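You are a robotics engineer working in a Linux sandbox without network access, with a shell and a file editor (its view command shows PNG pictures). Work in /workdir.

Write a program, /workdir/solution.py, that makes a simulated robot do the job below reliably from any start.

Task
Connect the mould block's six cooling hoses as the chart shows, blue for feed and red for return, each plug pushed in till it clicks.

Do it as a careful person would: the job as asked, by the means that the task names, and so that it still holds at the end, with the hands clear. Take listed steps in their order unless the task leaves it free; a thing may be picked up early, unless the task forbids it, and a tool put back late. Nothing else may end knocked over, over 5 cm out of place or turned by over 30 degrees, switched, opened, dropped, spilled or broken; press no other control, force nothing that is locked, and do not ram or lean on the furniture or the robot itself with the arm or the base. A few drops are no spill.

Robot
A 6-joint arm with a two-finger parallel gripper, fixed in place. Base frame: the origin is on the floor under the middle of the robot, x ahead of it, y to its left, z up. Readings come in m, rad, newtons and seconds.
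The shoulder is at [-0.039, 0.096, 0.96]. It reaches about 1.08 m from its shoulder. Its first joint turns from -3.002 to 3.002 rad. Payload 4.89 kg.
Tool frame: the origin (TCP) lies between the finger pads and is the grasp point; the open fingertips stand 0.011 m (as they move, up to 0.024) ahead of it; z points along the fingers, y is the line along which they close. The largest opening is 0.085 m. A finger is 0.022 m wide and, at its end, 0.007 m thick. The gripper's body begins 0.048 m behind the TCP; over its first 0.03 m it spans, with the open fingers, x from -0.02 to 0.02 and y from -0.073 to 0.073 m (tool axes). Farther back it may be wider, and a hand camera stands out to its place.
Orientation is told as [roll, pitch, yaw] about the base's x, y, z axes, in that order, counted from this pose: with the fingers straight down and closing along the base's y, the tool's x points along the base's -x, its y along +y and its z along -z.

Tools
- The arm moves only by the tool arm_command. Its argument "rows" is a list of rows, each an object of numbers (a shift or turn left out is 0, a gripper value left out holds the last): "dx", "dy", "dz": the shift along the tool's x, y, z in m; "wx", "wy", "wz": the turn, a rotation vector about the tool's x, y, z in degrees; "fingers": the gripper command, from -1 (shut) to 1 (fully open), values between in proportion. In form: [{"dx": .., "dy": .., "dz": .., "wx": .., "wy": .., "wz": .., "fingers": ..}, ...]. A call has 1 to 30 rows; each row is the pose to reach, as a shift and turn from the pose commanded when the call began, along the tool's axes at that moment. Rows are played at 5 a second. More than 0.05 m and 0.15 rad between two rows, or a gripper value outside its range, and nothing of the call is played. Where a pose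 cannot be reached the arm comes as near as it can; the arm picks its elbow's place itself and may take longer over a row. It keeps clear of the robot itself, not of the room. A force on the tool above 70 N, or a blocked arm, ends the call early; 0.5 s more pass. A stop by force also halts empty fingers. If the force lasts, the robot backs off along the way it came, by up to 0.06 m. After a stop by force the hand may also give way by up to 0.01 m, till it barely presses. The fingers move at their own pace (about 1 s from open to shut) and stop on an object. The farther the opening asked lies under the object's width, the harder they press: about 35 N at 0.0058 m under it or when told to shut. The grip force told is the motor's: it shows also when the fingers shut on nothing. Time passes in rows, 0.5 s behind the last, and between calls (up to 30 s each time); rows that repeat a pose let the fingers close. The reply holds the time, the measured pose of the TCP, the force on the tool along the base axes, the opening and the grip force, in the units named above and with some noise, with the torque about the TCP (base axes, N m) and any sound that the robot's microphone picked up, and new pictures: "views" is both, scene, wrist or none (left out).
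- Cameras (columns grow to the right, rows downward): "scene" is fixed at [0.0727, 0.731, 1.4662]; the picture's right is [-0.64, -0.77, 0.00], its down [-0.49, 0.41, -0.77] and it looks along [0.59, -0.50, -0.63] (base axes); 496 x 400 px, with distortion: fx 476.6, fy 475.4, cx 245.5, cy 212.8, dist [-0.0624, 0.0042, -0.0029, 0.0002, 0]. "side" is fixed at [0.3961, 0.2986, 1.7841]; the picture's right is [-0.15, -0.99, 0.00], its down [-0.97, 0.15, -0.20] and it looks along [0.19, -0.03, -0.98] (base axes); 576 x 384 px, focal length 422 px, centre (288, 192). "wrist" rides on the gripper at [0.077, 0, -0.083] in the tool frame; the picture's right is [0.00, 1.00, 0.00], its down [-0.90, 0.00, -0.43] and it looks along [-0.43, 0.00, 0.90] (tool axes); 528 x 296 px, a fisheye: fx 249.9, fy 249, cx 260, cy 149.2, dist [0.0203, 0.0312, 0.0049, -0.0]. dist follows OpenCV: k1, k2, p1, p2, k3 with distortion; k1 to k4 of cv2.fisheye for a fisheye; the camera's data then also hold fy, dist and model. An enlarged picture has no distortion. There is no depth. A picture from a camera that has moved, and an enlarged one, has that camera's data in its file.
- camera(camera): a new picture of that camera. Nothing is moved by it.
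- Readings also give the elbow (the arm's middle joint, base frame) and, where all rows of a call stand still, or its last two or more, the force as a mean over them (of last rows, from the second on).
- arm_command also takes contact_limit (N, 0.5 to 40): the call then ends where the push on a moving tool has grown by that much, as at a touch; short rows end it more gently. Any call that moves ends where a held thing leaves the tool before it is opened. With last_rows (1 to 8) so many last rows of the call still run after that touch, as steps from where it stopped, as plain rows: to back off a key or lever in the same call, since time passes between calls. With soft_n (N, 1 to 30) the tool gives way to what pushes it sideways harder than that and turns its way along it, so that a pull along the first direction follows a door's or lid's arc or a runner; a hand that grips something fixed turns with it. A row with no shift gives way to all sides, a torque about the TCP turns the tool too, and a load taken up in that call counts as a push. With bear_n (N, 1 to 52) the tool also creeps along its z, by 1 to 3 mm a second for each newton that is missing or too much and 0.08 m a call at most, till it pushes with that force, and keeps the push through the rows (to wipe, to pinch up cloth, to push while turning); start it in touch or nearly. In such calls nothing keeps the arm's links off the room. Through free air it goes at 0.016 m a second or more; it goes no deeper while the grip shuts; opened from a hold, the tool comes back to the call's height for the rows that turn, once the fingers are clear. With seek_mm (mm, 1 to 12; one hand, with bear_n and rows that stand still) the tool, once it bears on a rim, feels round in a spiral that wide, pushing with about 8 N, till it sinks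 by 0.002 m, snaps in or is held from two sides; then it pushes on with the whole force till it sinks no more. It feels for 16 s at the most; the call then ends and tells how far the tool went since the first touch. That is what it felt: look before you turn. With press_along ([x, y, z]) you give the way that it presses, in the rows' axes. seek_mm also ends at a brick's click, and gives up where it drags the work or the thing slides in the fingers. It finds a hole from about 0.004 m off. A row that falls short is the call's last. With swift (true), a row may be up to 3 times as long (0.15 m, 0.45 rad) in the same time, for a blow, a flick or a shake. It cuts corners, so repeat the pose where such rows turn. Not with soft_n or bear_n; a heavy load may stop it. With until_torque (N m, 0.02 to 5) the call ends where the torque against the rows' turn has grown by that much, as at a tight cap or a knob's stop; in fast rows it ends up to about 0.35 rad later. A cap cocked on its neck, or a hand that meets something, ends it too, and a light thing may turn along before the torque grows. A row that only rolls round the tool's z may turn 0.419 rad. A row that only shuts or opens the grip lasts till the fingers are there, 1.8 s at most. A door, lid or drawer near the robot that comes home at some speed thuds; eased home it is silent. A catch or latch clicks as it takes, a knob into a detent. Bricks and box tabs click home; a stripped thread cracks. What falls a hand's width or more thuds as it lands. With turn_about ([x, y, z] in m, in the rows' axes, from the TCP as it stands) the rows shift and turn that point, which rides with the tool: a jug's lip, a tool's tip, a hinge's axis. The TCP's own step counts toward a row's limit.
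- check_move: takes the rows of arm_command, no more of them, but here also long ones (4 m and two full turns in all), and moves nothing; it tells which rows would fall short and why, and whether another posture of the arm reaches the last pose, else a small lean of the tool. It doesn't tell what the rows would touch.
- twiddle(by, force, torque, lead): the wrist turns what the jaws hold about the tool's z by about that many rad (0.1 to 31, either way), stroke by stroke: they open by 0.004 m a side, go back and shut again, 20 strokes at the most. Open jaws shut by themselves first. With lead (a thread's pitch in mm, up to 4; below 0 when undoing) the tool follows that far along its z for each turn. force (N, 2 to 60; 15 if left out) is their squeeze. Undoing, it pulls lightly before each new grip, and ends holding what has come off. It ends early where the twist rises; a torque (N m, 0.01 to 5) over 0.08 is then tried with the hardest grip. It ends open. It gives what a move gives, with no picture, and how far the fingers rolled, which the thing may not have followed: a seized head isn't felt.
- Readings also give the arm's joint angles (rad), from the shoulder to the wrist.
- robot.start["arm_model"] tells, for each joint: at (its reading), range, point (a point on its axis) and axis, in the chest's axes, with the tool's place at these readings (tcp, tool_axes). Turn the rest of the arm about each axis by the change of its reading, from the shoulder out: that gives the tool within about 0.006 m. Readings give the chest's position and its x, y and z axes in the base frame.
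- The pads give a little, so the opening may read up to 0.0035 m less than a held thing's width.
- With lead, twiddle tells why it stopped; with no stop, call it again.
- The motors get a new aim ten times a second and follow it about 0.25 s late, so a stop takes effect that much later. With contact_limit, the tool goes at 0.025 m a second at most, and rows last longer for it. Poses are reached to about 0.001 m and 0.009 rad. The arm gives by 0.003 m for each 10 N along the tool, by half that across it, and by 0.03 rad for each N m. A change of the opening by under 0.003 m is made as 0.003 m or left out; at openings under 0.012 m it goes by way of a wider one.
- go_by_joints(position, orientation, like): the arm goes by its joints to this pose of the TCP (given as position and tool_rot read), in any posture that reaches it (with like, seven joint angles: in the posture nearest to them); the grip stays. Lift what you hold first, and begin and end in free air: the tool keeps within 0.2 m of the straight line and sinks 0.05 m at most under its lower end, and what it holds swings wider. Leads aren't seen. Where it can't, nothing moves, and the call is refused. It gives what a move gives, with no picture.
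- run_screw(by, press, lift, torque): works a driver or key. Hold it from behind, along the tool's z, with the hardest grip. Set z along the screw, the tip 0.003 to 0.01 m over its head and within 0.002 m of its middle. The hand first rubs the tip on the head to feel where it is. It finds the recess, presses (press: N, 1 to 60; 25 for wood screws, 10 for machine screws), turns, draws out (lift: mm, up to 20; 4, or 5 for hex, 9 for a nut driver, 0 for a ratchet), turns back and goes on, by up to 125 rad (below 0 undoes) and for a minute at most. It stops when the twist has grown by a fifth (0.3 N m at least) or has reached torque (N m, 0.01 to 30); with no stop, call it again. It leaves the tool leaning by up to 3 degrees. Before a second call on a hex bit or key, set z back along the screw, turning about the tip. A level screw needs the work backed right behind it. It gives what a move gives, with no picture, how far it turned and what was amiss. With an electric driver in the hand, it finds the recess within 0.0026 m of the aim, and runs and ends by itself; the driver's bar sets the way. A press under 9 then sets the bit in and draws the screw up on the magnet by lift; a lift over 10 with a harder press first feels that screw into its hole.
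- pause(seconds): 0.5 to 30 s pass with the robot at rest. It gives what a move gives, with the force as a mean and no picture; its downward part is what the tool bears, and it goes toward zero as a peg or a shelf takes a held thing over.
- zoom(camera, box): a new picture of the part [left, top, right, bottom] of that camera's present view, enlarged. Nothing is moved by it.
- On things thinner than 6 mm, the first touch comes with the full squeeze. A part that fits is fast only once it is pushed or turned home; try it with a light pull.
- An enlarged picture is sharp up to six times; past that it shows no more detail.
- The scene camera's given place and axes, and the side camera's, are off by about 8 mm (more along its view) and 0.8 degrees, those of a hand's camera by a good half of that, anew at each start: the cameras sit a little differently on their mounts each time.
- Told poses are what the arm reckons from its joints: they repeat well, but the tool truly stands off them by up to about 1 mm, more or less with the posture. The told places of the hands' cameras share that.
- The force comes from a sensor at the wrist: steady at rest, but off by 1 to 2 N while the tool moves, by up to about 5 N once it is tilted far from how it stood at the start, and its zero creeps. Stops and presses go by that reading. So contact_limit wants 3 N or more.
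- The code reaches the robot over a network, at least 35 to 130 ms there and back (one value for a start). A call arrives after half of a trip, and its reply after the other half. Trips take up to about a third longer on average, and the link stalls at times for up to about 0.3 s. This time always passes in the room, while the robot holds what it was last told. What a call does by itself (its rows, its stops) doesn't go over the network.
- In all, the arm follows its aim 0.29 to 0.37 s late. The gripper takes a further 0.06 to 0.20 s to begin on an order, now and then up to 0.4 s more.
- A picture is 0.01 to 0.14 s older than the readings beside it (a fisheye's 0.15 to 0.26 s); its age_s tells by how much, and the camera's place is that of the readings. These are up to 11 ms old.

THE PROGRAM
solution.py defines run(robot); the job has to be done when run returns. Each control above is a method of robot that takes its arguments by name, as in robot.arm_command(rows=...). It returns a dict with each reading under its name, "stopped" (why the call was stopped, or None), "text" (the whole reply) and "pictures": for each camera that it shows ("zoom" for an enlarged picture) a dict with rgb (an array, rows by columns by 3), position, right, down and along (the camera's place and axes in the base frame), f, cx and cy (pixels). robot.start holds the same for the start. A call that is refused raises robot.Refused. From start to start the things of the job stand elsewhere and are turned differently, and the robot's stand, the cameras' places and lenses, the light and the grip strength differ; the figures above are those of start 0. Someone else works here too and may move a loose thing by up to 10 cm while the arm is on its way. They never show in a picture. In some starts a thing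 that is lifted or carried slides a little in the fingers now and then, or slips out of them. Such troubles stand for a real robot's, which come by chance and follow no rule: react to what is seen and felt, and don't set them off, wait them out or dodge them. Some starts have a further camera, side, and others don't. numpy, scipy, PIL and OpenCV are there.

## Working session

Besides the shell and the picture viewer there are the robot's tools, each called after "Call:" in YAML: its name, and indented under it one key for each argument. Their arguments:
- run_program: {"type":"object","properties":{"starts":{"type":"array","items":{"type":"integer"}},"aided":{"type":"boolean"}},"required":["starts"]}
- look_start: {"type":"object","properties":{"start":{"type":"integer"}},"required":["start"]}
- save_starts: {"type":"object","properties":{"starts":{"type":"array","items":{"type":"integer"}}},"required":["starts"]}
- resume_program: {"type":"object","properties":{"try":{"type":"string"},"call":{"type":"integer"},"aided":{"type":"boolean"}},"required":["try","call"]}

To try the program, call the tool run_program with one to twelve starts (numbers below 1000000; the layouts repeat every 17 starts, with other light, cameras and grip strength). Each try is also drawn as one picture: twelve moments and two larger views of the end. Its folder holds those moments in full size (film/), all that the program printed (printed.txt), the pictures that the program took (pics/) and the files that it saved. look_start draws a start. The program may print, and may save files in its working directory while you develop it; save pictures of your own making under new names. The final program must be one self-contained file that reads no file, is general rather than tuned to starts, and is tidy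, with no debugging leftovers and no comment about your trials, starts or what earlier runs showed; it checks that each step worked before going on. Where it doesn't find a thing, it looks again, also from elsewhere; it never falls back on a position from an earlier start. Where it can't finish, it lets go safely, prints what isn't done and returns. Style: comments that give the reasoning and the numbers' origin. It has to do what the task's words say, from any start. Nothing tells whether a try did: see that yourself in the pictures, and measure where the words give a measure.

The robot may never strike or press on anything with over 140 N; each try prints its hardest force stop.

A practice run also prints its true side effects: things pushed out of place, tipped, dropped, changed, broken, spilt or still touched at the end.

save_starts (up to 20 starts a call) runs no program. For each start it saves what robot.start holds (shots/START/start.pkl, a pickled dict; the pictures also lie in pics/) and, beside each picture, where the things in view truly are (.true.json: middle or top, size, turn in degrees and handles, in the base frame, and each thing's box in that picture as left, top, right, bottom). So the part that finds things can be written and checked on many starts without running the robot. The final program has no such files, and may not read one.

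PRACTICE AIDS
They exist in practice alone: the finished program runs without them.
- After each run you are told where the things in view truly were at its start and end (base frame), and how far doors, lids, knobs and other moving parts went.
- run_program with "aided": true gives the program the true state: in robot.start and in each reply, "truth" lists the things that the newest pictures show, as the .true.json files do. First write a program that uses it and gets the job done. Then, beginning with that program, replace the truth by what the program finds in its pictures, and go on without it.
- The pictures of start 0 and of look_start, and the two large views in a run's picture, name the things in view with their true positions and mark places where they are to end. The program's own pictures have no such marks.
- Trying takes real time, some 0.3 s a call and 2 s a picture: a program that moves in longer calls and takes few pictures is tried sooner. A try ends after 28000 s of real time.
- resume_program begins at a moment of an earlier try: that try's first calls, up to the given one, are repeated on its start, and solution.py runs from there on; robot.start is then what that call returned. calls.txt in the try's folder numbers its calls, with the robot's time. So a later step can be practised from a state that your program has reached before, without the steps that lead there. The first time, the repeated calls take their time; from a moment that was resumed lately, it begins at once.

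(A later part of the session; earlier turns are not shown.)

View /workdir/view/scene_0.png

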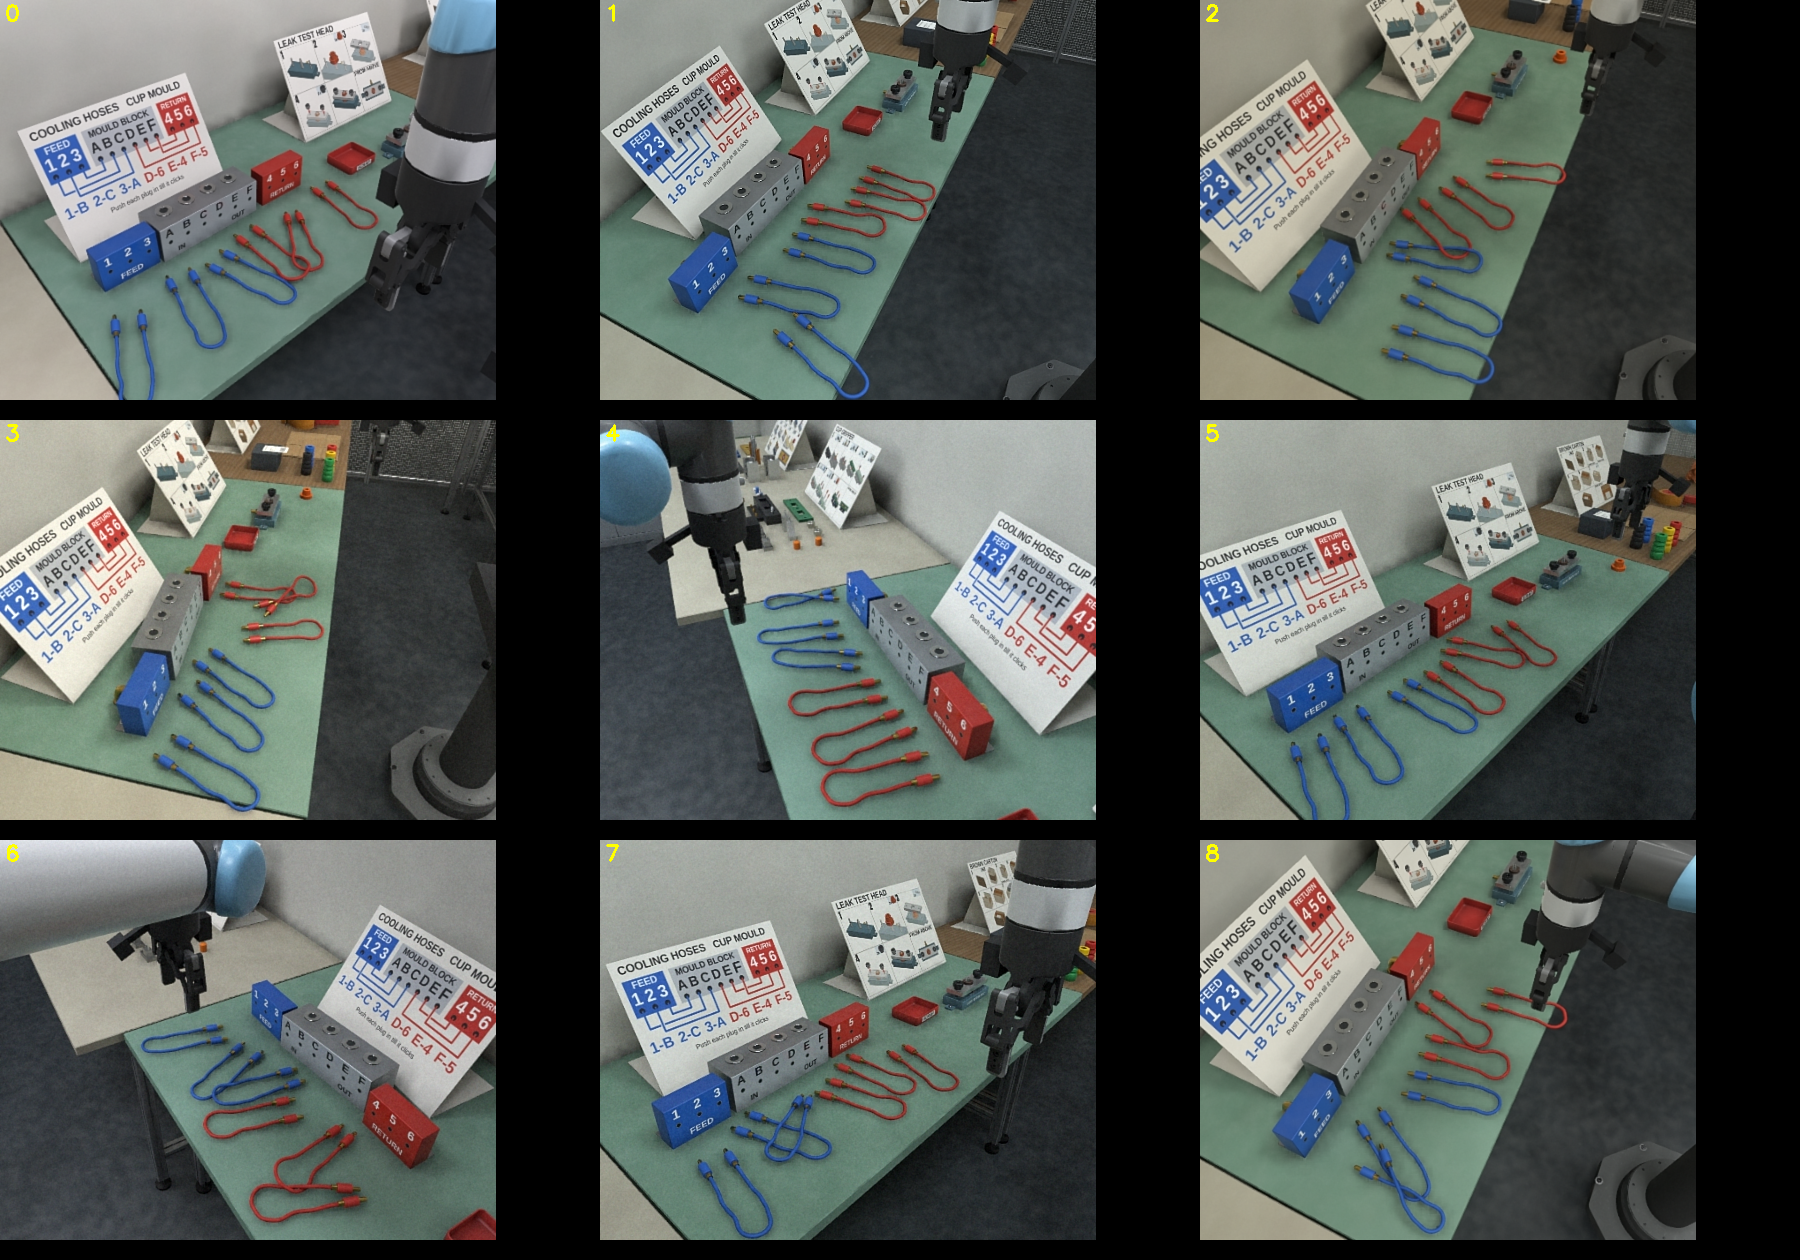

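View /workdir/view/side_0.png

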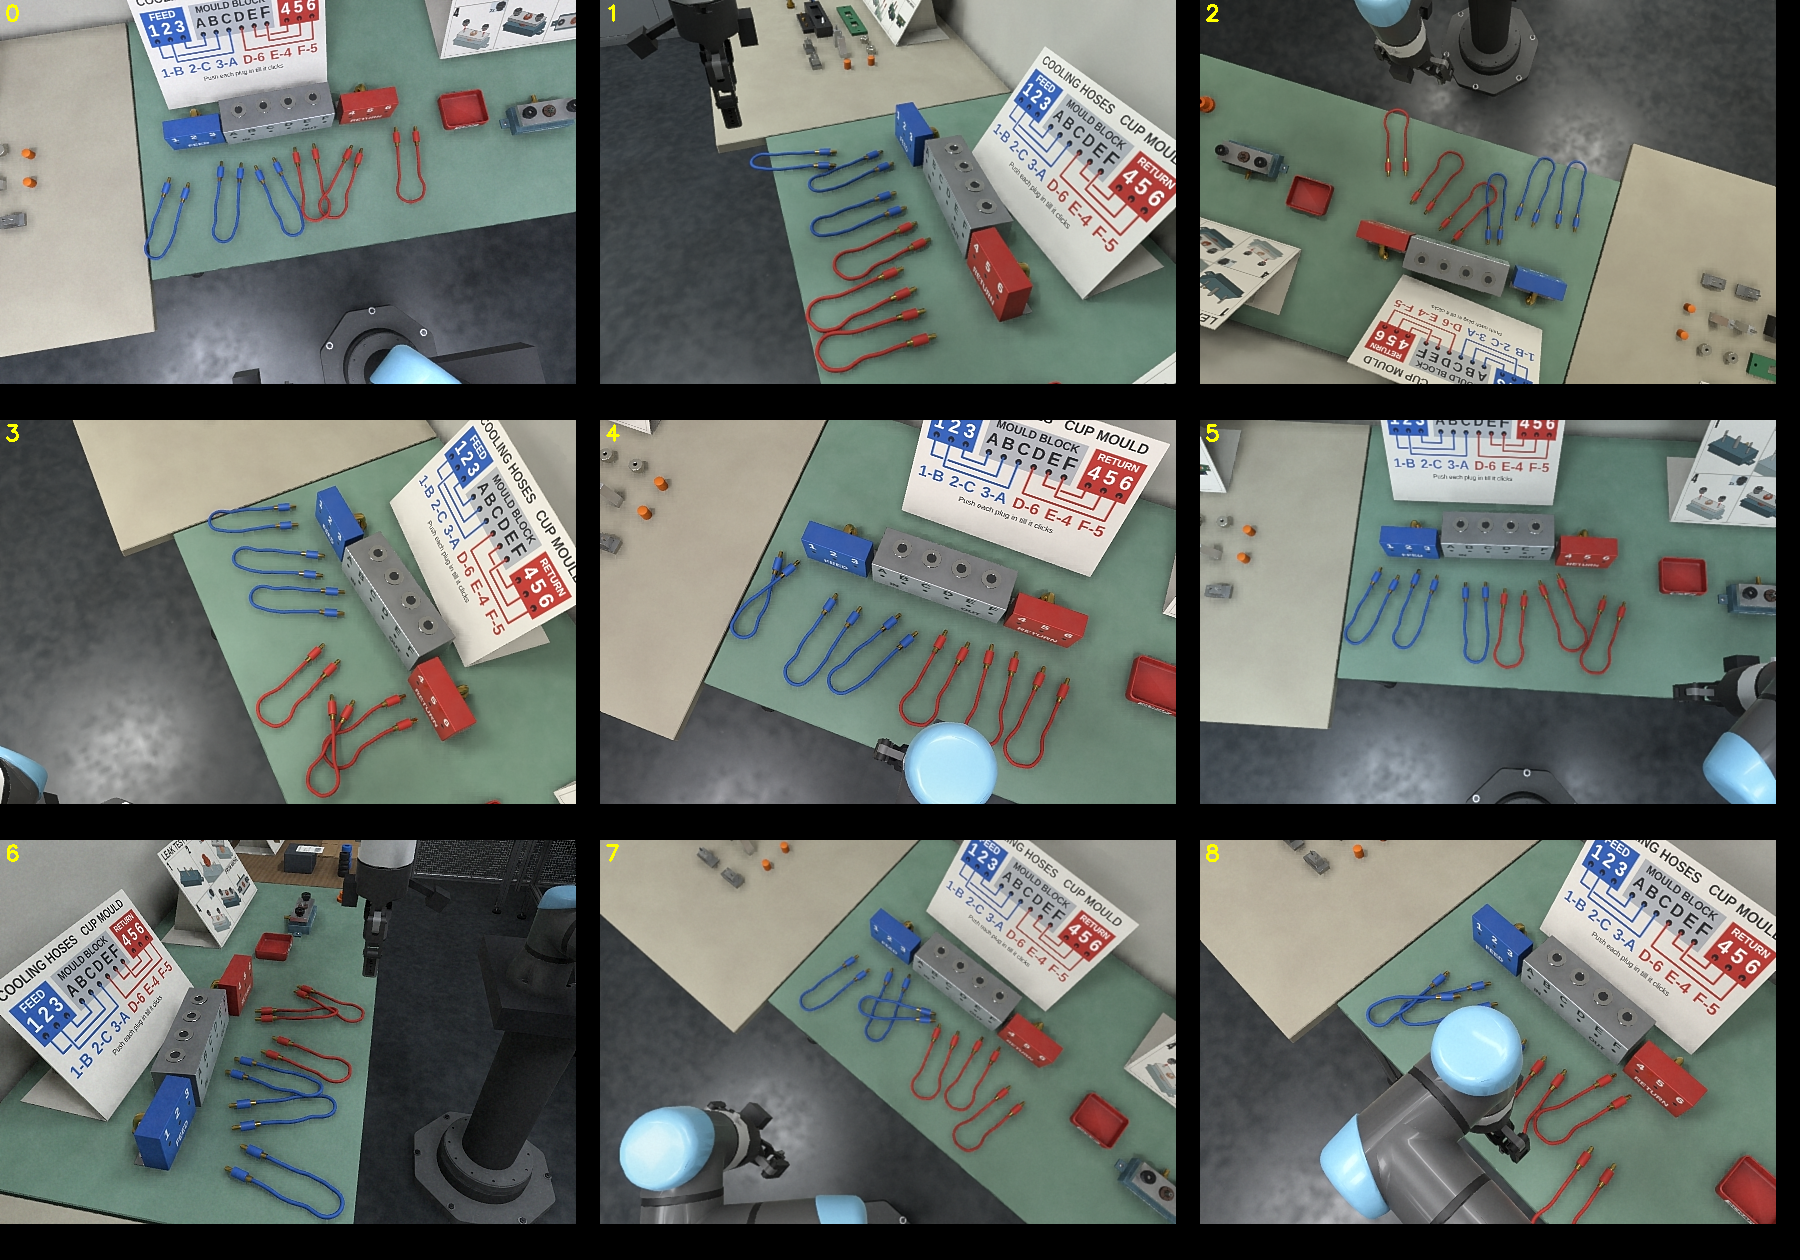

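View /workdir/view/scene_1.png

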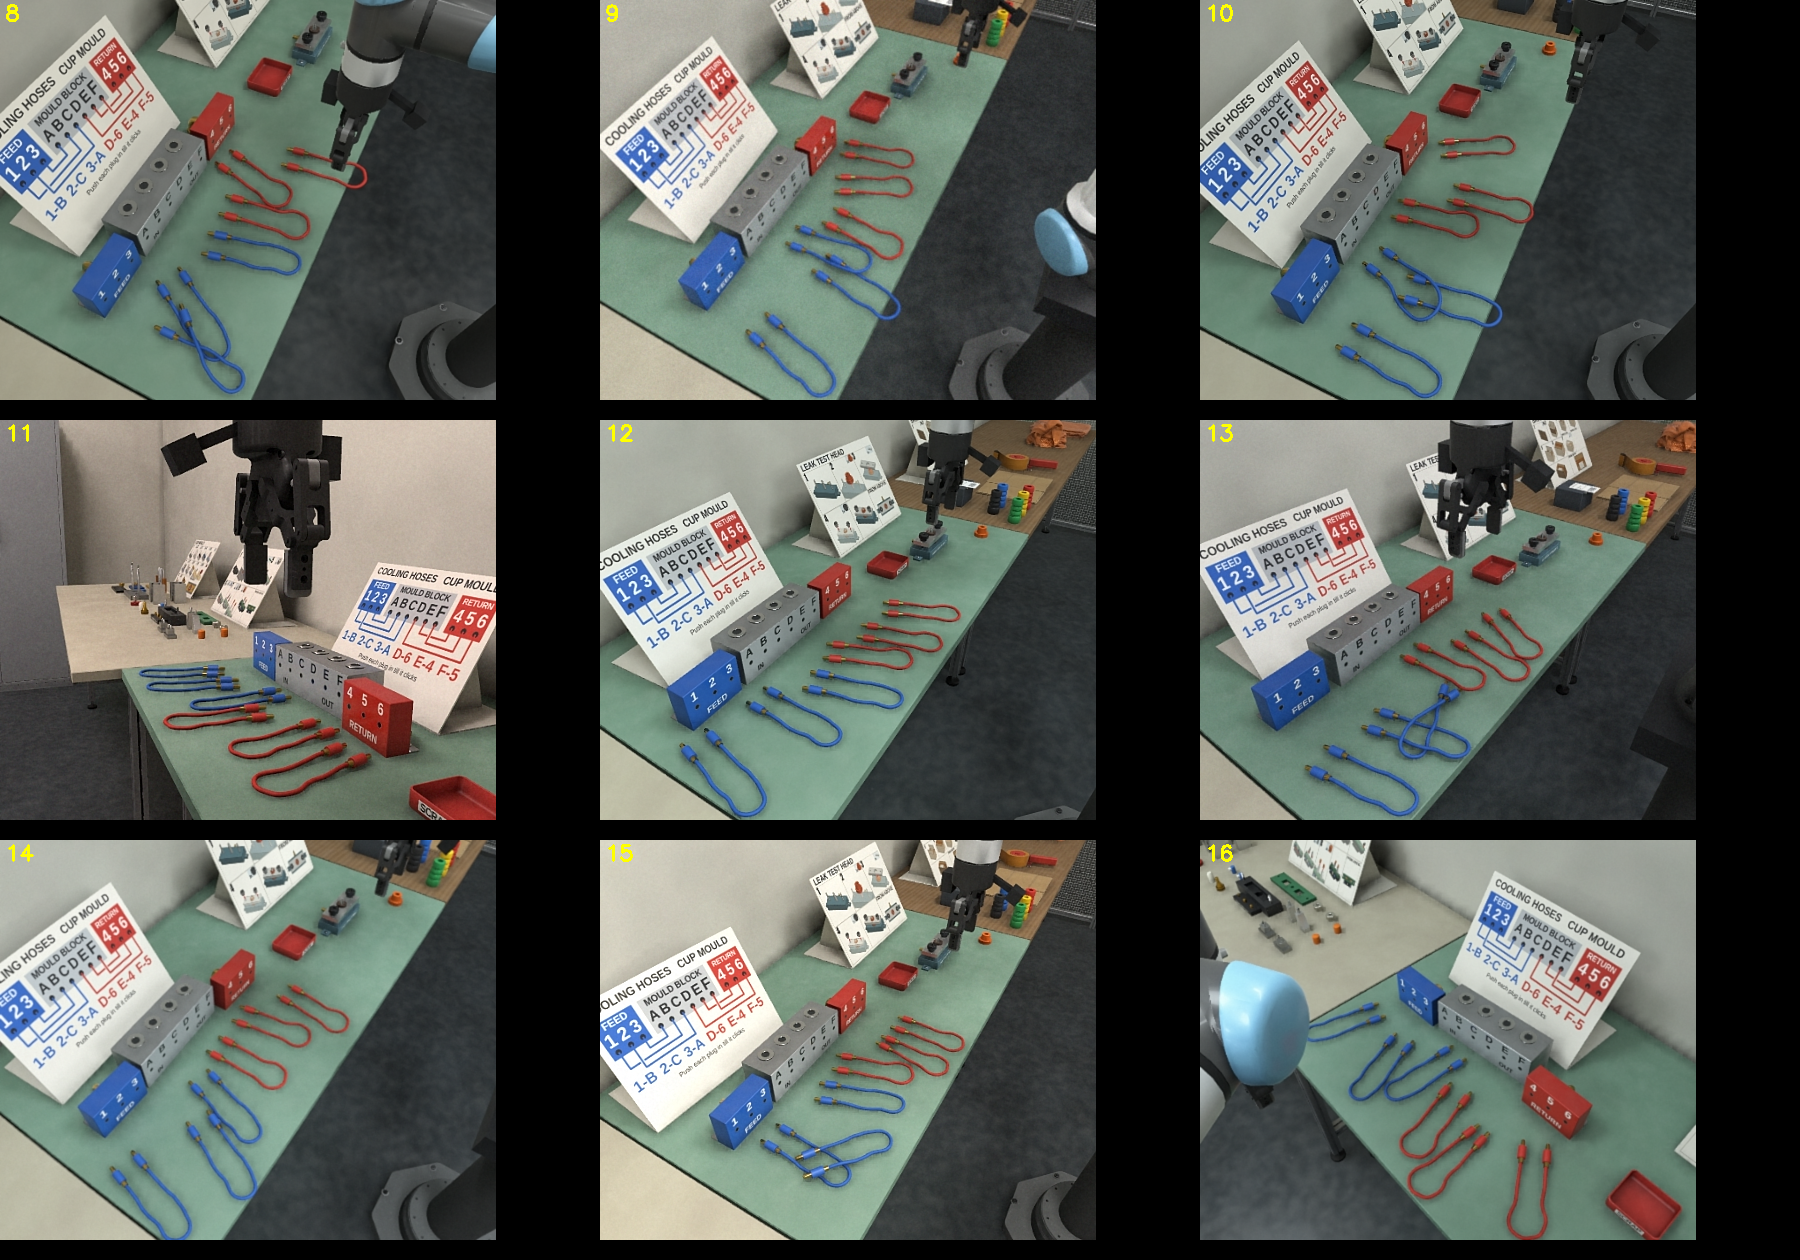

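View /workdir/view/side_1.png

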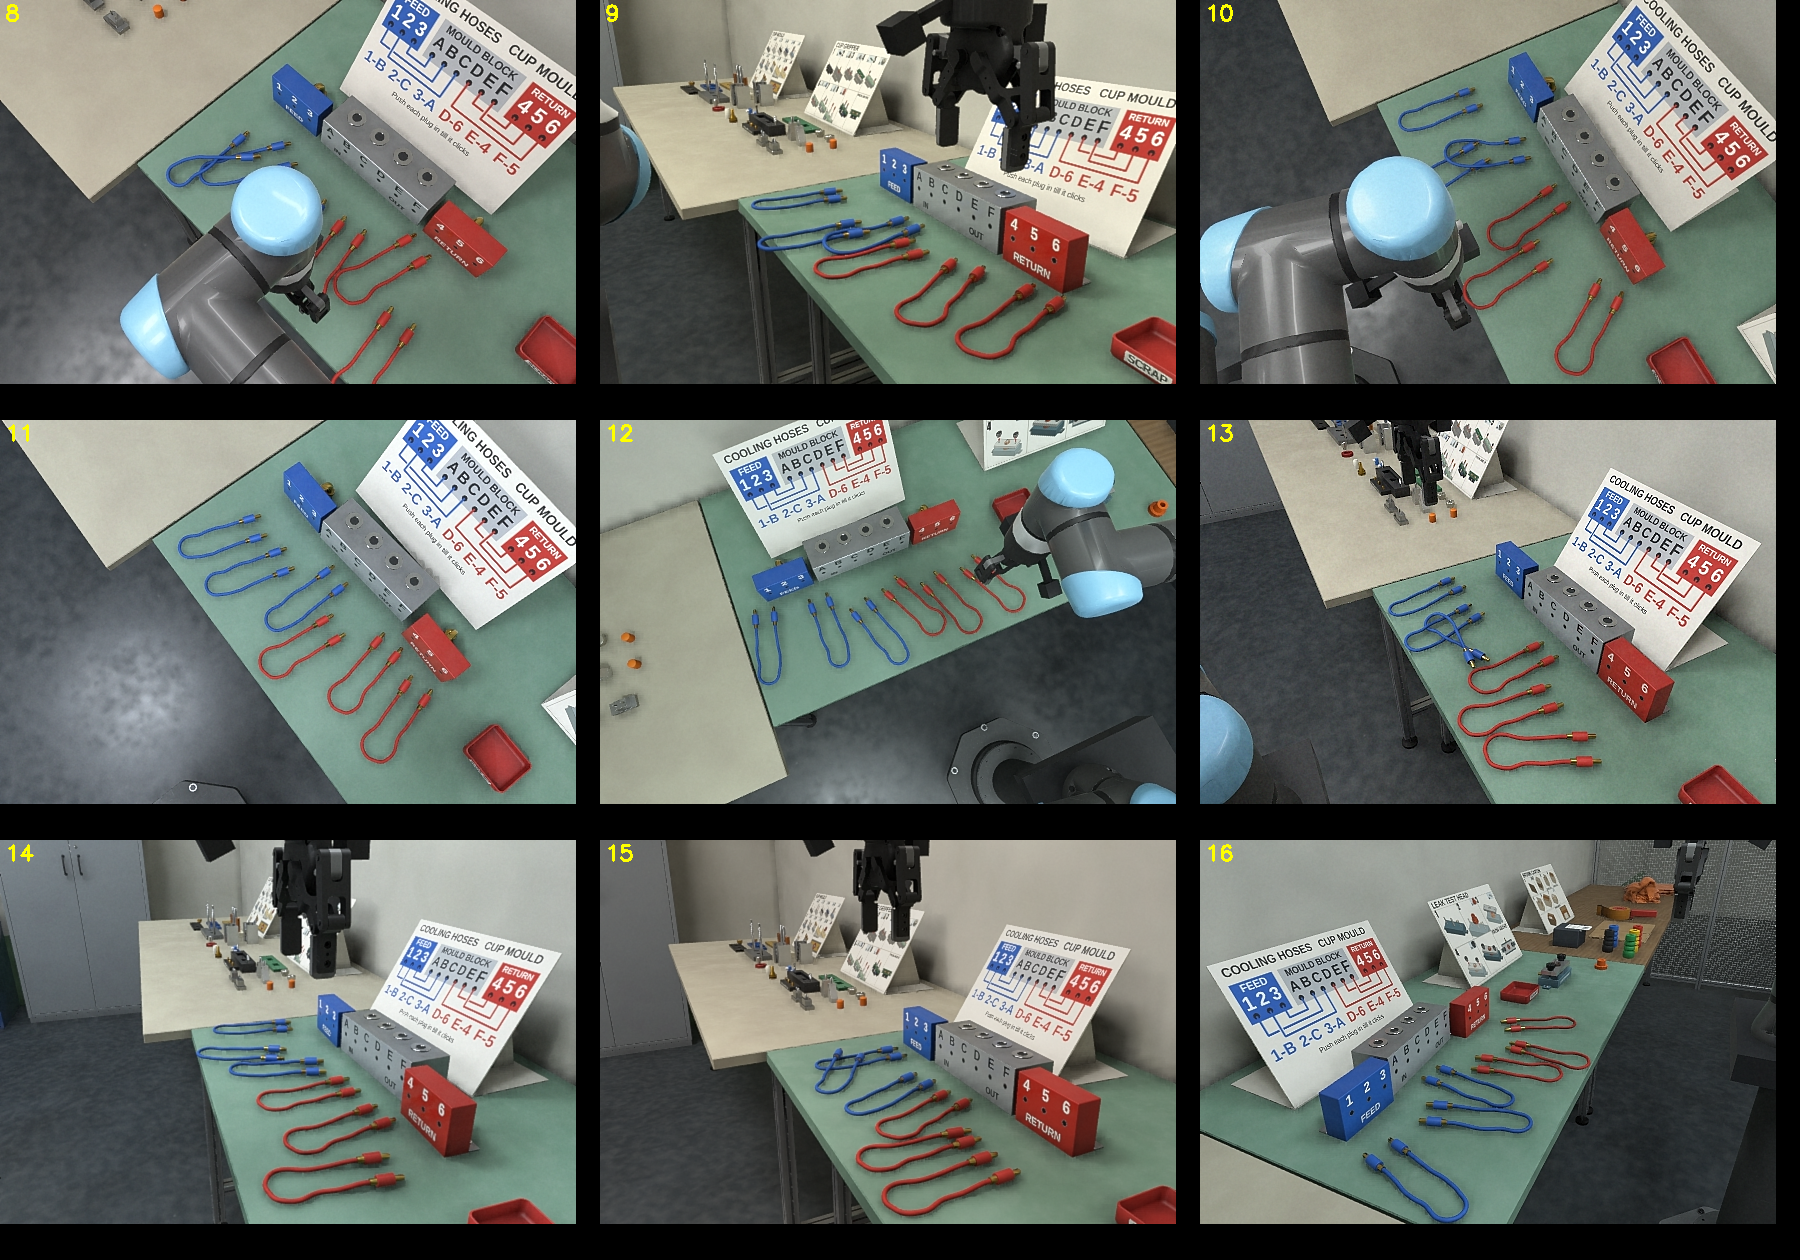

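```bash
cd /workdir; python3 -c "
import json,pickle,numpy as np
for s in range(17):
    d=pickle.load(open(f'shots/{s}/start.pkl','rb'))
    th={}
    for c in ['scene','side','wrist']:
        for t in json.load(open(f'shots/{s}/pics/000_{c}.true.json'))['things']:
            th[(t['name'],tuple(t['centre']))]=t
    print(s,d['position'],d['tool_rot'],d['chest position'],np.round(d['pictures']['scene']['position'],2), set(k[0] for k in th), len(th))
    pl=sorted([t for t in th.values() if 'plug' in t['name']],key=lambda t:-t['centre'][1])
    print('    ',' '.join('%s(%.2f,%.2f,%.3f,%d,%d)'%(t['name'][0],*t['centre'],t['yaw'],t['tilt']) for t in pl))
"
```

```text
0 [0.2319, 0.3703, 1.0932] [-0.002, 0.001, 0.002] [0.0, -0.0001, 0.9601] [0.07 0.73 1.47] {'red hose', 'blue hose', 'blue hose plug', 'red hose plug'} 16
     b(0.66,0.56,0.748,65,90) b(0.64,0.52,0.748,65,90) b(0.68,0.43,0.748,77,90) b(0.67,0.38,0.748,77,90) b(0.66,0.33,0.748,106,90) b(0.67,0.28,0.748,106,90) r(0.69,0.23,0.748,91,90) r(0.69,0.18,0.749,91,90) r(0.68,0.10,0.749,54,86) r(0.66,0.08,0.748,63,90)
1 [0.5534, 0.1233, 1.102] [0.0, 0.0, 0.0] [-0.0, 0.0, 0.9599] [0.44 0.72 1.47] {'red hose', 'blue hose', 'blue hose plug', 'red hose plug'} 16
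     b(0.72,0.41,0.748,74,90) b(0.83,0.37,0.748,103,90) b(0.71,0.36,0.748,75,90) b(0.84,0.32,0.748,103,90) b(0.81,0.22,0.748,97,90) b(0.82,0.17,0.748,98,90) r(0.82,0.12,0.748,102,90) r(0.84,0.07,0.748,103,90) r(0.76,0.02,0.748,99,90) r(0.77,-0.03,0.748,99,90)
2 [0.5595, 0.019, 1.0615] [0.002, 0.002, -0.002] [-0.0001, -0.0002, 0.9601] [0.52 0.76 1.53] {'red hose', 'blue hose', 'blue hose plug', 'red hose plug'} 16
     b(0.74,0.48,0.748,96,90) b(0.75,0.43,0.748,96,90) b(0.77,0.37,0.748,87,90) b(0.76,0.32,0.748,87,90) b(0.84,0.29,0.748,101,90) b(0.85,0.26,0.748,106,90) r(0.88,0.17,0.749,65,86) r(0.85,0.13,0.748,65,90) r(0.82,0.07,0.748,72,90) r(0.81,0.02,0.748,72,90)
3 [0.4927, -0.2011, 1.0378] [0.0, 0.0, 0.002] [0.0, 0.0001, 0.9602] [0.58 0.9  1.43] {'red hose', 'blue hose', 'blue hose plug', 'red hose plug'} 16
     b(0.80,0.53,0.748,70,90) b(0.79,0.49,0.748,70,90) b(0.81,0.39,0.748,59,90) b(0.78,0.35,0.748,59,90) b(0.81,0.29,0.748,61,90) b(0.78,0.25,0.748,61,90) r(0.71,0.18,0.748,111,90) r(0.73,0.14,0.748,112,90) r(0.69,0.07,0.750,-20,83) r(0.72,0.05,0.749,-55,89)
4 [0.5316, 0.179, 1.032] [0.0, 0.0, 0.0] [0.0, 0.0001, 0.96] [ 0.49 -0.42  1.39] {'red hose', 'blue hose', 'blue hose plug', 'red hose plug'} 16
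     b(0.82,0.59,0.750,-83,98) b(0.82,0.56,0.749,-115,88) b(0.78,0.45,0.748,79,90) b(0.77,0.40,0.748,76,90) b(0.78,0.32,0.748,62,90) b(0.76,0.28,0.748,62,90) r(0.78,0.22,0.748,81,90) r(0.77,0.17,0.748,81,90) r(0.79,0.12,0.748,93,90) r(0.79,0.07,0.748,93,90)
5 [0.4805, -0.207, 1.0515] [-0.002, 0.0, 0.002] [0.0001, 0.0, 0.9599] [0.19 0.7  1.37] {'red hose', 'blue hose', 'blue hose plug', 'red hose plug'} 16
     b(0.75,0.46,0.748,68,90) b(0.73,0.41,0.748,68,90) b(0.75,0.36,0.748,76,90) b(0.74,0.31,0.748,76,90) b(0.72,0.23,0.748,95,90) b(0.72,0.18,0.748,95,90) r(0.71,0.13,0.748,87,90) r(0.71,0.08,0.748,88,90) r(0.74,0.04,0.748,114,90) r(0.76,-0.01,0.748,114,90)
6 [0.4666, 0.3842, 1.0491] [0.002, -0.003, 0.002] [-0.0, -0.0, 0.9601] [ 0.23 -0.21  1.46] {'red hose', 'blue hose', 'blue hose plug', 'red hose plug'} 16
     b(0.64,0.62,0.748,74,90) b(0.62,0.57,0.748,74,90) b(0.65,0.53,0.748,113,90) b(0.67,0.48,0.748,111,90) b(0.71,0.40,0.749,79,89) b(0.70,0.36,0.748,83,90) r(0.65,0.33,0.748,74,90) r(0.64,0.28,0.748,74,90) r(0.69,0.21,0.749,97,85) r(0.70,0.18,0.748,105,90)
7 [0.2985, 0.4227, 1.0818] [0.0, 0.0, 0.0] [-0.0, -0.0, 0.9601] [0.14 0.88 1.36] {'red hose', 'blue hose', 'blue hose plug', 'red hose plug'} 16
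     b(0.71,0.63,0.748,78,90) b(0.70,0.58,0.748,78,90) b(0.75,0.52,0.748,108,90) b(0.76,0.47,0.748,109,90) b(0.74,0.38,0.749,26,84) b(0.72,0.37,0.749,37,86) r(0.71,0.33,0.748,107,90) r(0.72,0.28,0.748,108,90) r(0.75,0.23,0.748,98,90) r(0.76,0.18,0.748,99,90)
8 [0.545, 0.1318, 1.0282] [0.0, 0.0, 0.002] [0.0, 0.0001, 0.96] [0.47 0.65 1.6 ] {'red hose', 'blue hose', 'blue hose plug', 'red hose plug'} 16
     b(0.73,0.46,0.749,-90,91) b(0.72,0.42,0.749,-132,86) b(0.78,0.39,0.748,60,90) b(0.76,0.35,0.748,61,90) b(0.73,0.28,0.748,102,90) b(0.74,0.23,0.748,102,90) r(0.74,0.18,0.748,98,90) r(0.75,0.13,0.748,98,90) r(0.81,0.07,0.748,75,90) r(0.80,0.02,0.748,75,90)
9 [0.4811, -0.2407, 1.0387] [0.0, 0.0, 0.0] [0.0001, -0.0, 0.9599] [0.33 0.65 1.52] {'red hose', 'blue hose', 'blue hose plug', 'red hose plug'} 16
     b(0.63,0.44,0.748,76,90) b(0.62,0.39,0.748,77,90) b(0.59,0.26,0.748,81,90) b(0.68,0.22,0.749,93,92) b(0.58,0.21,0.748,81,90) b(0.68,0.17,0.749,95,94) r(0.63,0.13,0.748,85,90) r(0.63,0.08,0.748,85,90) r(0.66,0.02,0.748,117,90) r(0.68,-0.02,0.748,117,90)
10 [0.5104, 0.0388, 1.0945] [0.0, 0.0, 0.0] [0.0002, -0.0, 0.9601] [0.46 0.72 1.52] {'red hose', 'blue hose', 'blue hose plug', 'red hose plug'} 16
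     b(0.75,0.50,0.748,86,90) b(0.74,0.45,0.748,86,90) b(0.69,0.36,0.748,95,90) b(0.79,0.33,0.748,75,90) b(0.69,0.31,0.748,95,90) b(0.78,0.28,0.748,76,90) r(0.80,0.19,0.748,99,90) r(0.81,0.14,0.748,99,90) r(0.70,0.09,0.748,96,90) r(0.71,0.04,0.748,96,90)
11 [0.5223, -0.1793, 1.0497] [0.002, 0.0, 0.0] [-0.0001, -0.0002, 0.96] [ 0.33 -0.62  1.09] {'red hose', 'blue hose', 'blue hose plug', 'red hose plug'} 16
     b(0.70,0.58,0.748,71,90) b(0.69,0.53,0.748,71,90) b(0.70,0.47,0.748,74,90) b(0.69,0.43,0.748,74,90) b(0.76,0.37,0.748,89,90) b(0.76,0.32,0.748,89,90) r(0.69,0.28,0.748,84,90) r(0.68,0.23,0.748,84,90) r(0.75,0.18,0.748,101,90) r(0.76,0.13,0.748,102,90)
12 [0.559, 0.0429, 1.0516] [0.002, 0.002, 0.0] [-0.0001, -0.0, 0.9599] [0.27 0.85 1.39] {'red hose', 'blue hose', 'blue hose plug', 'red hose plug'} 16
     b(0.77,0.58,0.748,77,90) b(0.76,0.53,0.748,77,90) b(0.74,0.43,0.748,89,90) b(0.74,0.38,0.748,89,90) b(0.68,0.33,0.748,106,90) b(0.69,0.28,0.748,106,90) r(0.69,0.23,0.748,114,90) r(0.72,0.18,0.748,114,90) r(0.67,0.13,0.748,109,90) r(0.69,0.08,0.748,109,90)
13 [0.4334, 0.2562, 1.1242] [0.0, -0.002, 0.0] [0.0001, -0.0001, 0.9599] [0.12 0.75 1.4 ] {'red hose', 'blue hose', 'blue hose plug', 'red hose plug'} 16
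     b(0.57,0.50,0.748,100,90) b(0.58,0.46,0.748,100,90) b(0.56,0.38,0.749,104,87) b(0.57,0.33,0.748,106,90) b(0.52,0.22,0.749,-156,91) b(0.49,0.22,0.750,171,82) r(0.64,0.18,0.748,94,90) r(0.64,0.14,0.748,94,90) r(0.58,0.08,0.748,83,90) r(0.57,0.03,0.748,82,90)
14 [0.5507, -0.1064, 1.0922] [0.0, 0.0, 0.0] [0.0001, 0.0001, 0.96] [0.36 0.71 1.57] {'red hose', 'blue hose', 'blue hose plug', 'red hose plug'} 16
     b(0.72,0.58,0.748,78,90) b(0.71,0.53,0.748,78,90) b(0.66,0.42,0.748,68,90) b(0.64,0.38,0.748,68,90) b(0.72,0.34,0.748,75,90) b(0.71,0.29,0.748,75,90) r(0.74,0.24,0.748,92,90) r(0.74,0.19,0.748,92,90) r(0.75,0.12,0.748,101,90) r(0.76,0.08,0.748,101,90)
15 [0.5453, 0.1702, 1.0848] [0.0, 0.0, 0.0] [-0.0002, -0.0001, 0.9598] [0.35 0.96 1.49] {'red hose', 'blue hose', 'blue hose plug', 'red hose plug'} 16
     b(0.63,0.60,0.755,146,92) b(0.74,0.59,0.748,87,90) b(0.67,0.57,0.749,145,88) b(0.74,0.54,0.748,88,90) b(0.71,0.43,0.748,110,90) b(0.73,0.38,0.748,110,90) r(0.73,0.33,0.748,108,90) r(0.75,0.28,0.748,109,90) r(0.68,0.20,0.748,82,90) r(0.68,0.17,0.748,90,90)
16 [0.3085, 0.3307, 1.1161] [0.0, 0.0, 0.0] [0.0001, 0.0, 0.96] [ 0.27 -0.08  1.56] {'red hose', 'blue hose', 'blue hose plug', 'red hose plug'} 16
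     b(0.68,0.66,0.748,74,90) b(0.66,0.61,0.748,74,90) b(0.65,0.53,0.748,108,90) b(0.66,0.49,0.748,109,90) b(0.72,0.42,0.748,85,90) b(0.72,0.37,0.748,85,90) r(0.65,0.34,0.748,104,90) r(0.66,0.29,0.748,104,90) r(0.62,0.22,0.748,87,90) r(0.62,0.19,0.748,97,90)
```

```bash
mkdir -p /workdir/dev; cd /workdir; cat > dev/base0.py <<'EOF'
import math, pickle, time
import numpy as np, cv2
from scipy.spatial.transform import Rotation as Rot

DOWN = np.diag([-1.0, 1.0, -1.0])
def rot_of(rpy): return Rot.from_euler('xyz', rpy).as_matrix() @ DOWN
def hand(yaw=0.0, pitch=0.0):
    # pitch>0 : fingers lean forward
    return Rot.from_euler('z', yaw).as_matrix() @ Rot.from_euler('y', -pitch).as_matrix() @ DOWN

class Arm:
    def __init__(s, robot):
        s.r = robot; s.last = robot.start
        s.p = np.array(s.last['position'], float); s.R = rot_of(s.last['tool_rot']); s.log=[]
    def rows(s, p, R, step=0.04, turn=0.12, n=1):
        d = s.R.T @ (np.array(p) - s.p); w = Rot.from_matrix(s.R.T @ R).as_rotvec()
        n = max(n, math.ceil(np.linalg.norm(d)/step), math.ceil(np.linalg.norm(w)/turn))
        out=[]
        for i in range(1,n+1):
            a=d*i/n; b=np.degrees(w)*i/n
            out.append(dict(dx=a[0],dy=a[1],dz=a[2],wx=b[0],wy=b[1],wz=b[2]))
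        return out
    def go(s, p, R=None, fingers=None, step=0.04, hold=0, **kw):
        R = s.R if R is None else R
        rows = s.rows(p,R,step)
        rows += [dict(rows[-1]) for _ in range(hold)]
        rows=[{k:float(v) for k,v in r.items()} for r in rows]
        if fingers is not None:
            for r in rows: r['fingers']=fingers
        o = s.r.arm_command(rows=rows, **kw); s.last=o
        if o['stopped'] or 'bear_n' in kw or 'soft_n' in kw:
            s.p=np.array(o['position']); s.R=rot_of(o['tool_rot'])
        else: s.p=np.array(p,float); s.R=R
        print('GO',np.round(p,4),'|',o['text'].replace('\n',' | '))
        return o
    def pic(s,name,cam='wrist',box=None):
        o = s.r.camera(camera=cam) if box is None else s.r.zoom(camera=cam, box=box)
        k = list(o['pictures'])[0]; P=o['pictures'][k]
        pickle.dump(dict(P=P,o={a:b for a,b in o.items() if a!='pictures'},last={a:b for a,b in s.last.items() if a!='pictures'}),open(name+'.pkl','wb'))
        cv2.imwrite(name+'.png',P['rgb'][:,:,::-1])
        print('PIC',name,box,{a:(b if a!='rgb' else b.shape) for a,b in P.items()}, o['text'])
        return P
EOF
cat > dev/e1.py <<'EOF'
def run(robot):
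    a=Arm(robot)
    print(robot.start.get('truth'))
    a.go([0.55,0.27,1.02],hand(0,0),hold=2)
    a.pic('over')
    a.pic('over_z',box=[132,74,396,222])
    a.go([0.68,0.27,0.90],hand(0,0.35),hold=2)
    a.pic('front')
    a.pic('front_z',box=[176,100,352,200])
    a.pic('scene_z','scene',box=[80,150,260,300])
    a.pic('scene_z2','scene',box=[0,60,240,230])
    a.go([0.67,0.40,0.83],hand(-0.22,0),hold=2)
    a.pic('plug')
    a.pic('plug_z',box=[176,100,352,200])
EOF
cat dev/base0.py dev/e1.py > solution.py
```

```text
(no output)
```

Call:
run_program:
  starts: [0]
  aided: true

```text
start 0: the program ran to its end; ended at 8 s after 11 calls; force stops 0; side effects: none; picture: runs/002_start0/film.png
truly, at the start (base frame, m): blue hose middle [0.558, 0.585, 0.745]; blue hose plug middle [0.662, 0.564, 0.748], turned 65.0 degrees; blue hose plug middle [0.641, 0.519, 0.748], turned 65.0 degrees; blue hose middle [0.575, 0.426, 0.745]; blue hose plug middle [0.682, 0.426, 0.748], turned 77.0 degrees; blue hose plug middle [0.67, 0.377, 0.748], turned 77.0 degrees; blue hose middle [0.564, 0.278, 0.745]; blue hose plug middle [0.657, 0.33, 0.748], turned 106.0 degrees; blue hose plug middle [0.671, 0.282, 0.748], turned 106.0 degrees; red hose middle [0.586, 0.205, 0.747]; red hose plug middle [0.688, 0.232, 0.748], turned 91.0 degrees; red hose plug middle [0.69, 0.182, 0.749], turned 91.0 degrees; red hose middle [0.581, 0.143, 0.748]; red hose plug middle [0.675, 0.102, 0.749], turned 54.0 degrees; red hose plug middle [0.661, 0.076, 0.748], turned 63.0 degrees; red hose middle [0.595, -0.042, 0.745]
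truly, at the end (base frame, m): blue hose middle [0.558, 0.585, 0.745]; blue hose plug middle [0.662, 0.564, 0.748], turned 65.0 degrees; blue hose plug middle [0.641, 0.519, 0.748], turned 65.0 degrees; blue hose middle [0.575, 0.426, 0.745]; blue hose plug middle [0.682, 0.426, 0.748], turned 77.0 degrees; blue hose plug middle [0.67, 0.377, 0.748], turned 77.0 degrees; blue hose middle [0.564, 0.278, 0.745]; blue hose plug middle [0.657, 0.33, 0.748], turned 106.0 degrees; blue hose plug middle [0.671, 0.282, 0.748], turned 106.0 degrees; red hose middle [0.586, 0.205, 0.747]; red hose plug middle [0.688, 0.232, 0.748], turned 91.0 degrees; red hose plug middle [0.69, 0.182, 0.749], turned 91.0 degrees; red hose middle [0.581, 0.143, 0.748]; red hose plug middle [0.675, 0.102, 0.749], turned 54.0 degrees; red hose plug middle [0.661, 0.076, 0.748], turned 63.0 degrees; red hose middle [0.595, -0.042, 0.745]
.9523]), 'right': array([-1.7e-03,  1.0e+00, -5.0e-04]), 'down': array([0.6994, 0.0016, 0.7147]), 'along': array([ 0.7147,  0.0009, -0.6994]), 'f': 249.9, 'cx': 260.0, 'cy': 149.2, 'fy': 249.0, 'dist': array([ 0.0203,  0.0312,  0.0049, -0.    ]), 'model': 'fisheye', 'age_s': 0.248, 'rgb': (296, 528, 3)} taken
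PIC front_z [176, 100, 352, 200] {'position': array([0.5789, 0.2685, 0.9523]), 'right': array([-1.7e-03,  1.0e+00, -5.0e-04]), 'down': array([0.6994, 0.0016, 0.7148]), 'along': array([ 0.7148,  0.0009, -0.6994]), 'f': 710.9, 'cx': 250.8, 'cy': 261.4, 'age_s': 0.251, 'rgb': (528, 528, 3)} 2.84 times; it has an f, cx and cy of its own
PIC scene_z [80, 150, 260, 300] {'position': array([0.0727, 0.731 , 1.4662]), 'right': array([-0.6405, -0.7679,  0.    ]), 'down': array([-0.4871,  0.4063, -0.7731]), 'along': array([ 0.5937, -0.4952, -0.6343]), 'f': 1237.2, 'cx': 446.2, 'cy': 164.0, 'age_s': 0.076, 'rgb': (394, 496, 3)} 2.60 times; it has an f, cx and cy of its own
PIC scene_z2 [0, 60, 240, 230] {'position': array([0.0727, 0.731 , 1.4662]), 'right': array([-0.6405, -0.7679,  0.    ]), 'down': array([-0.4871,  0.4063, -0.7731]), 'along': array([ 0.5937, -0.4952, -0.6343]), 'f': 962.9, 'cx': 507.0, 'cy': 336.5, 'age_s': 0.089, 'rgb': (394, 496, 3)} 2.02 times; it has an f, cx and cy of its own
GO [0.67 0.4  0.83] | t: 7.6 | position: [0.6693, 0.3999, 0.83] | tool_rot: [0.002, 0.0, -0.223] | ft_force: [-0.3, -0.3, -0.3] | mean force: [-0.19, 0.27, -0.52] | ft_torque: [0.02, -0.05, 0.01] | width: 0.0852 | finger_force: 0.0 | joint angles: [0.396, 0.726, 0.0, 1.396, 2.122, 1.569, 0.618] | elbow: [0.3179, 0.115, 1.2779] | joints allow a turn about the tool's z of: [2.443, -3.665] | chest position: [0.0, -0.0001, 0.9601] | chest axes: [[1.0, 0.0, 0.0], [0.0, 1.0, 0.0], [0.0, 0.0, 1.0]]
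PIC plug None {'position': array([0.5947, 0.4162, 0.914 ]), 'right': array([0.2207, 0.9753, 0.0028]), 'down': array([ 0.8806, -0.2005,  0.4293]), 'along': array([ 0.4193, -0.0923, -0.9032]), 'f': 249.9, 'cx': 260.0, 'cy': 149.2, 'fy': 249.0, 'dist': array([ 0.0203,  0.0312,  0.0049, -0.    ]), 'model': 'fisheye', 'age_s': 0.247, 'rgb': (296, 528, 3)} taken
PIC plug_z [176, 100, 352, 200] {'position': array([0.5947, 0.4161, 0.914 ]), 'right': array([0.2207, 0.9754, 0.0029]), 'down': array([ 0.8805, -0.2005,  0.4293]), 'along': array([ 0.4194, -0.0923, -0.9032]), 'f': 710.9, 'cx': 250.8, 'cy': 261.4, 'age_s': 0.25, 'rgb': (528, 528, 3)} 2.84 times; it has an f, cx and cy of its own
```

```bash
cd /workdir; ls -R runs/002_start0 | head -60; cat runs/002_start0/calls.txt
```

```text
runs/002_start0:
calls.txt
film
film.png
front.pkl
front.png
front_z.pkl
front_z.png
over.pkl
over.png
over_z.pkl
over_z.png
pics
plug.pkl
plug.png
plug_z.pkl
plug_z.png
printed.txt
scene_z.pkl
scene_z.png
scene_z2.pkl
scene_z2.png
solution.py

runs/002_start0/film:
00_0s.png
01_0s.png
02_0s.png
03_5s.png
04_5s.png
05_5s.png
06_5s.png
07_5s.png
08_5s.png
09_8s.png
10_8s.png
11_8s.png

runs/002_start0/pics:
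000_scene.json
000_scene.png
000_side.json
000_side.png
000_wrist.json
000_wrist.png
002_wrist.json
002_wrist.png
003_zoom.json
003_zoom.png
006_wrist.json
006_wrist.png
007_zoom.json
007_zoom.png
008_zoom.json
008_zoom.png
009_zoom.json
009_zoom.png
011_wrist.json
011_wrist.png
012_zoom.json
1 3.0 s arm_command
2 3.1 s camera
3 3.2 s zoom
4 5.3 s arm_command
5 5.4 s camera
6 5.5 s zoom
7 5.5 s zoom
8 5.6 s zoom
9 7.6 s arm_command
10 7.7 s camera
11 7.7 s zoom
```

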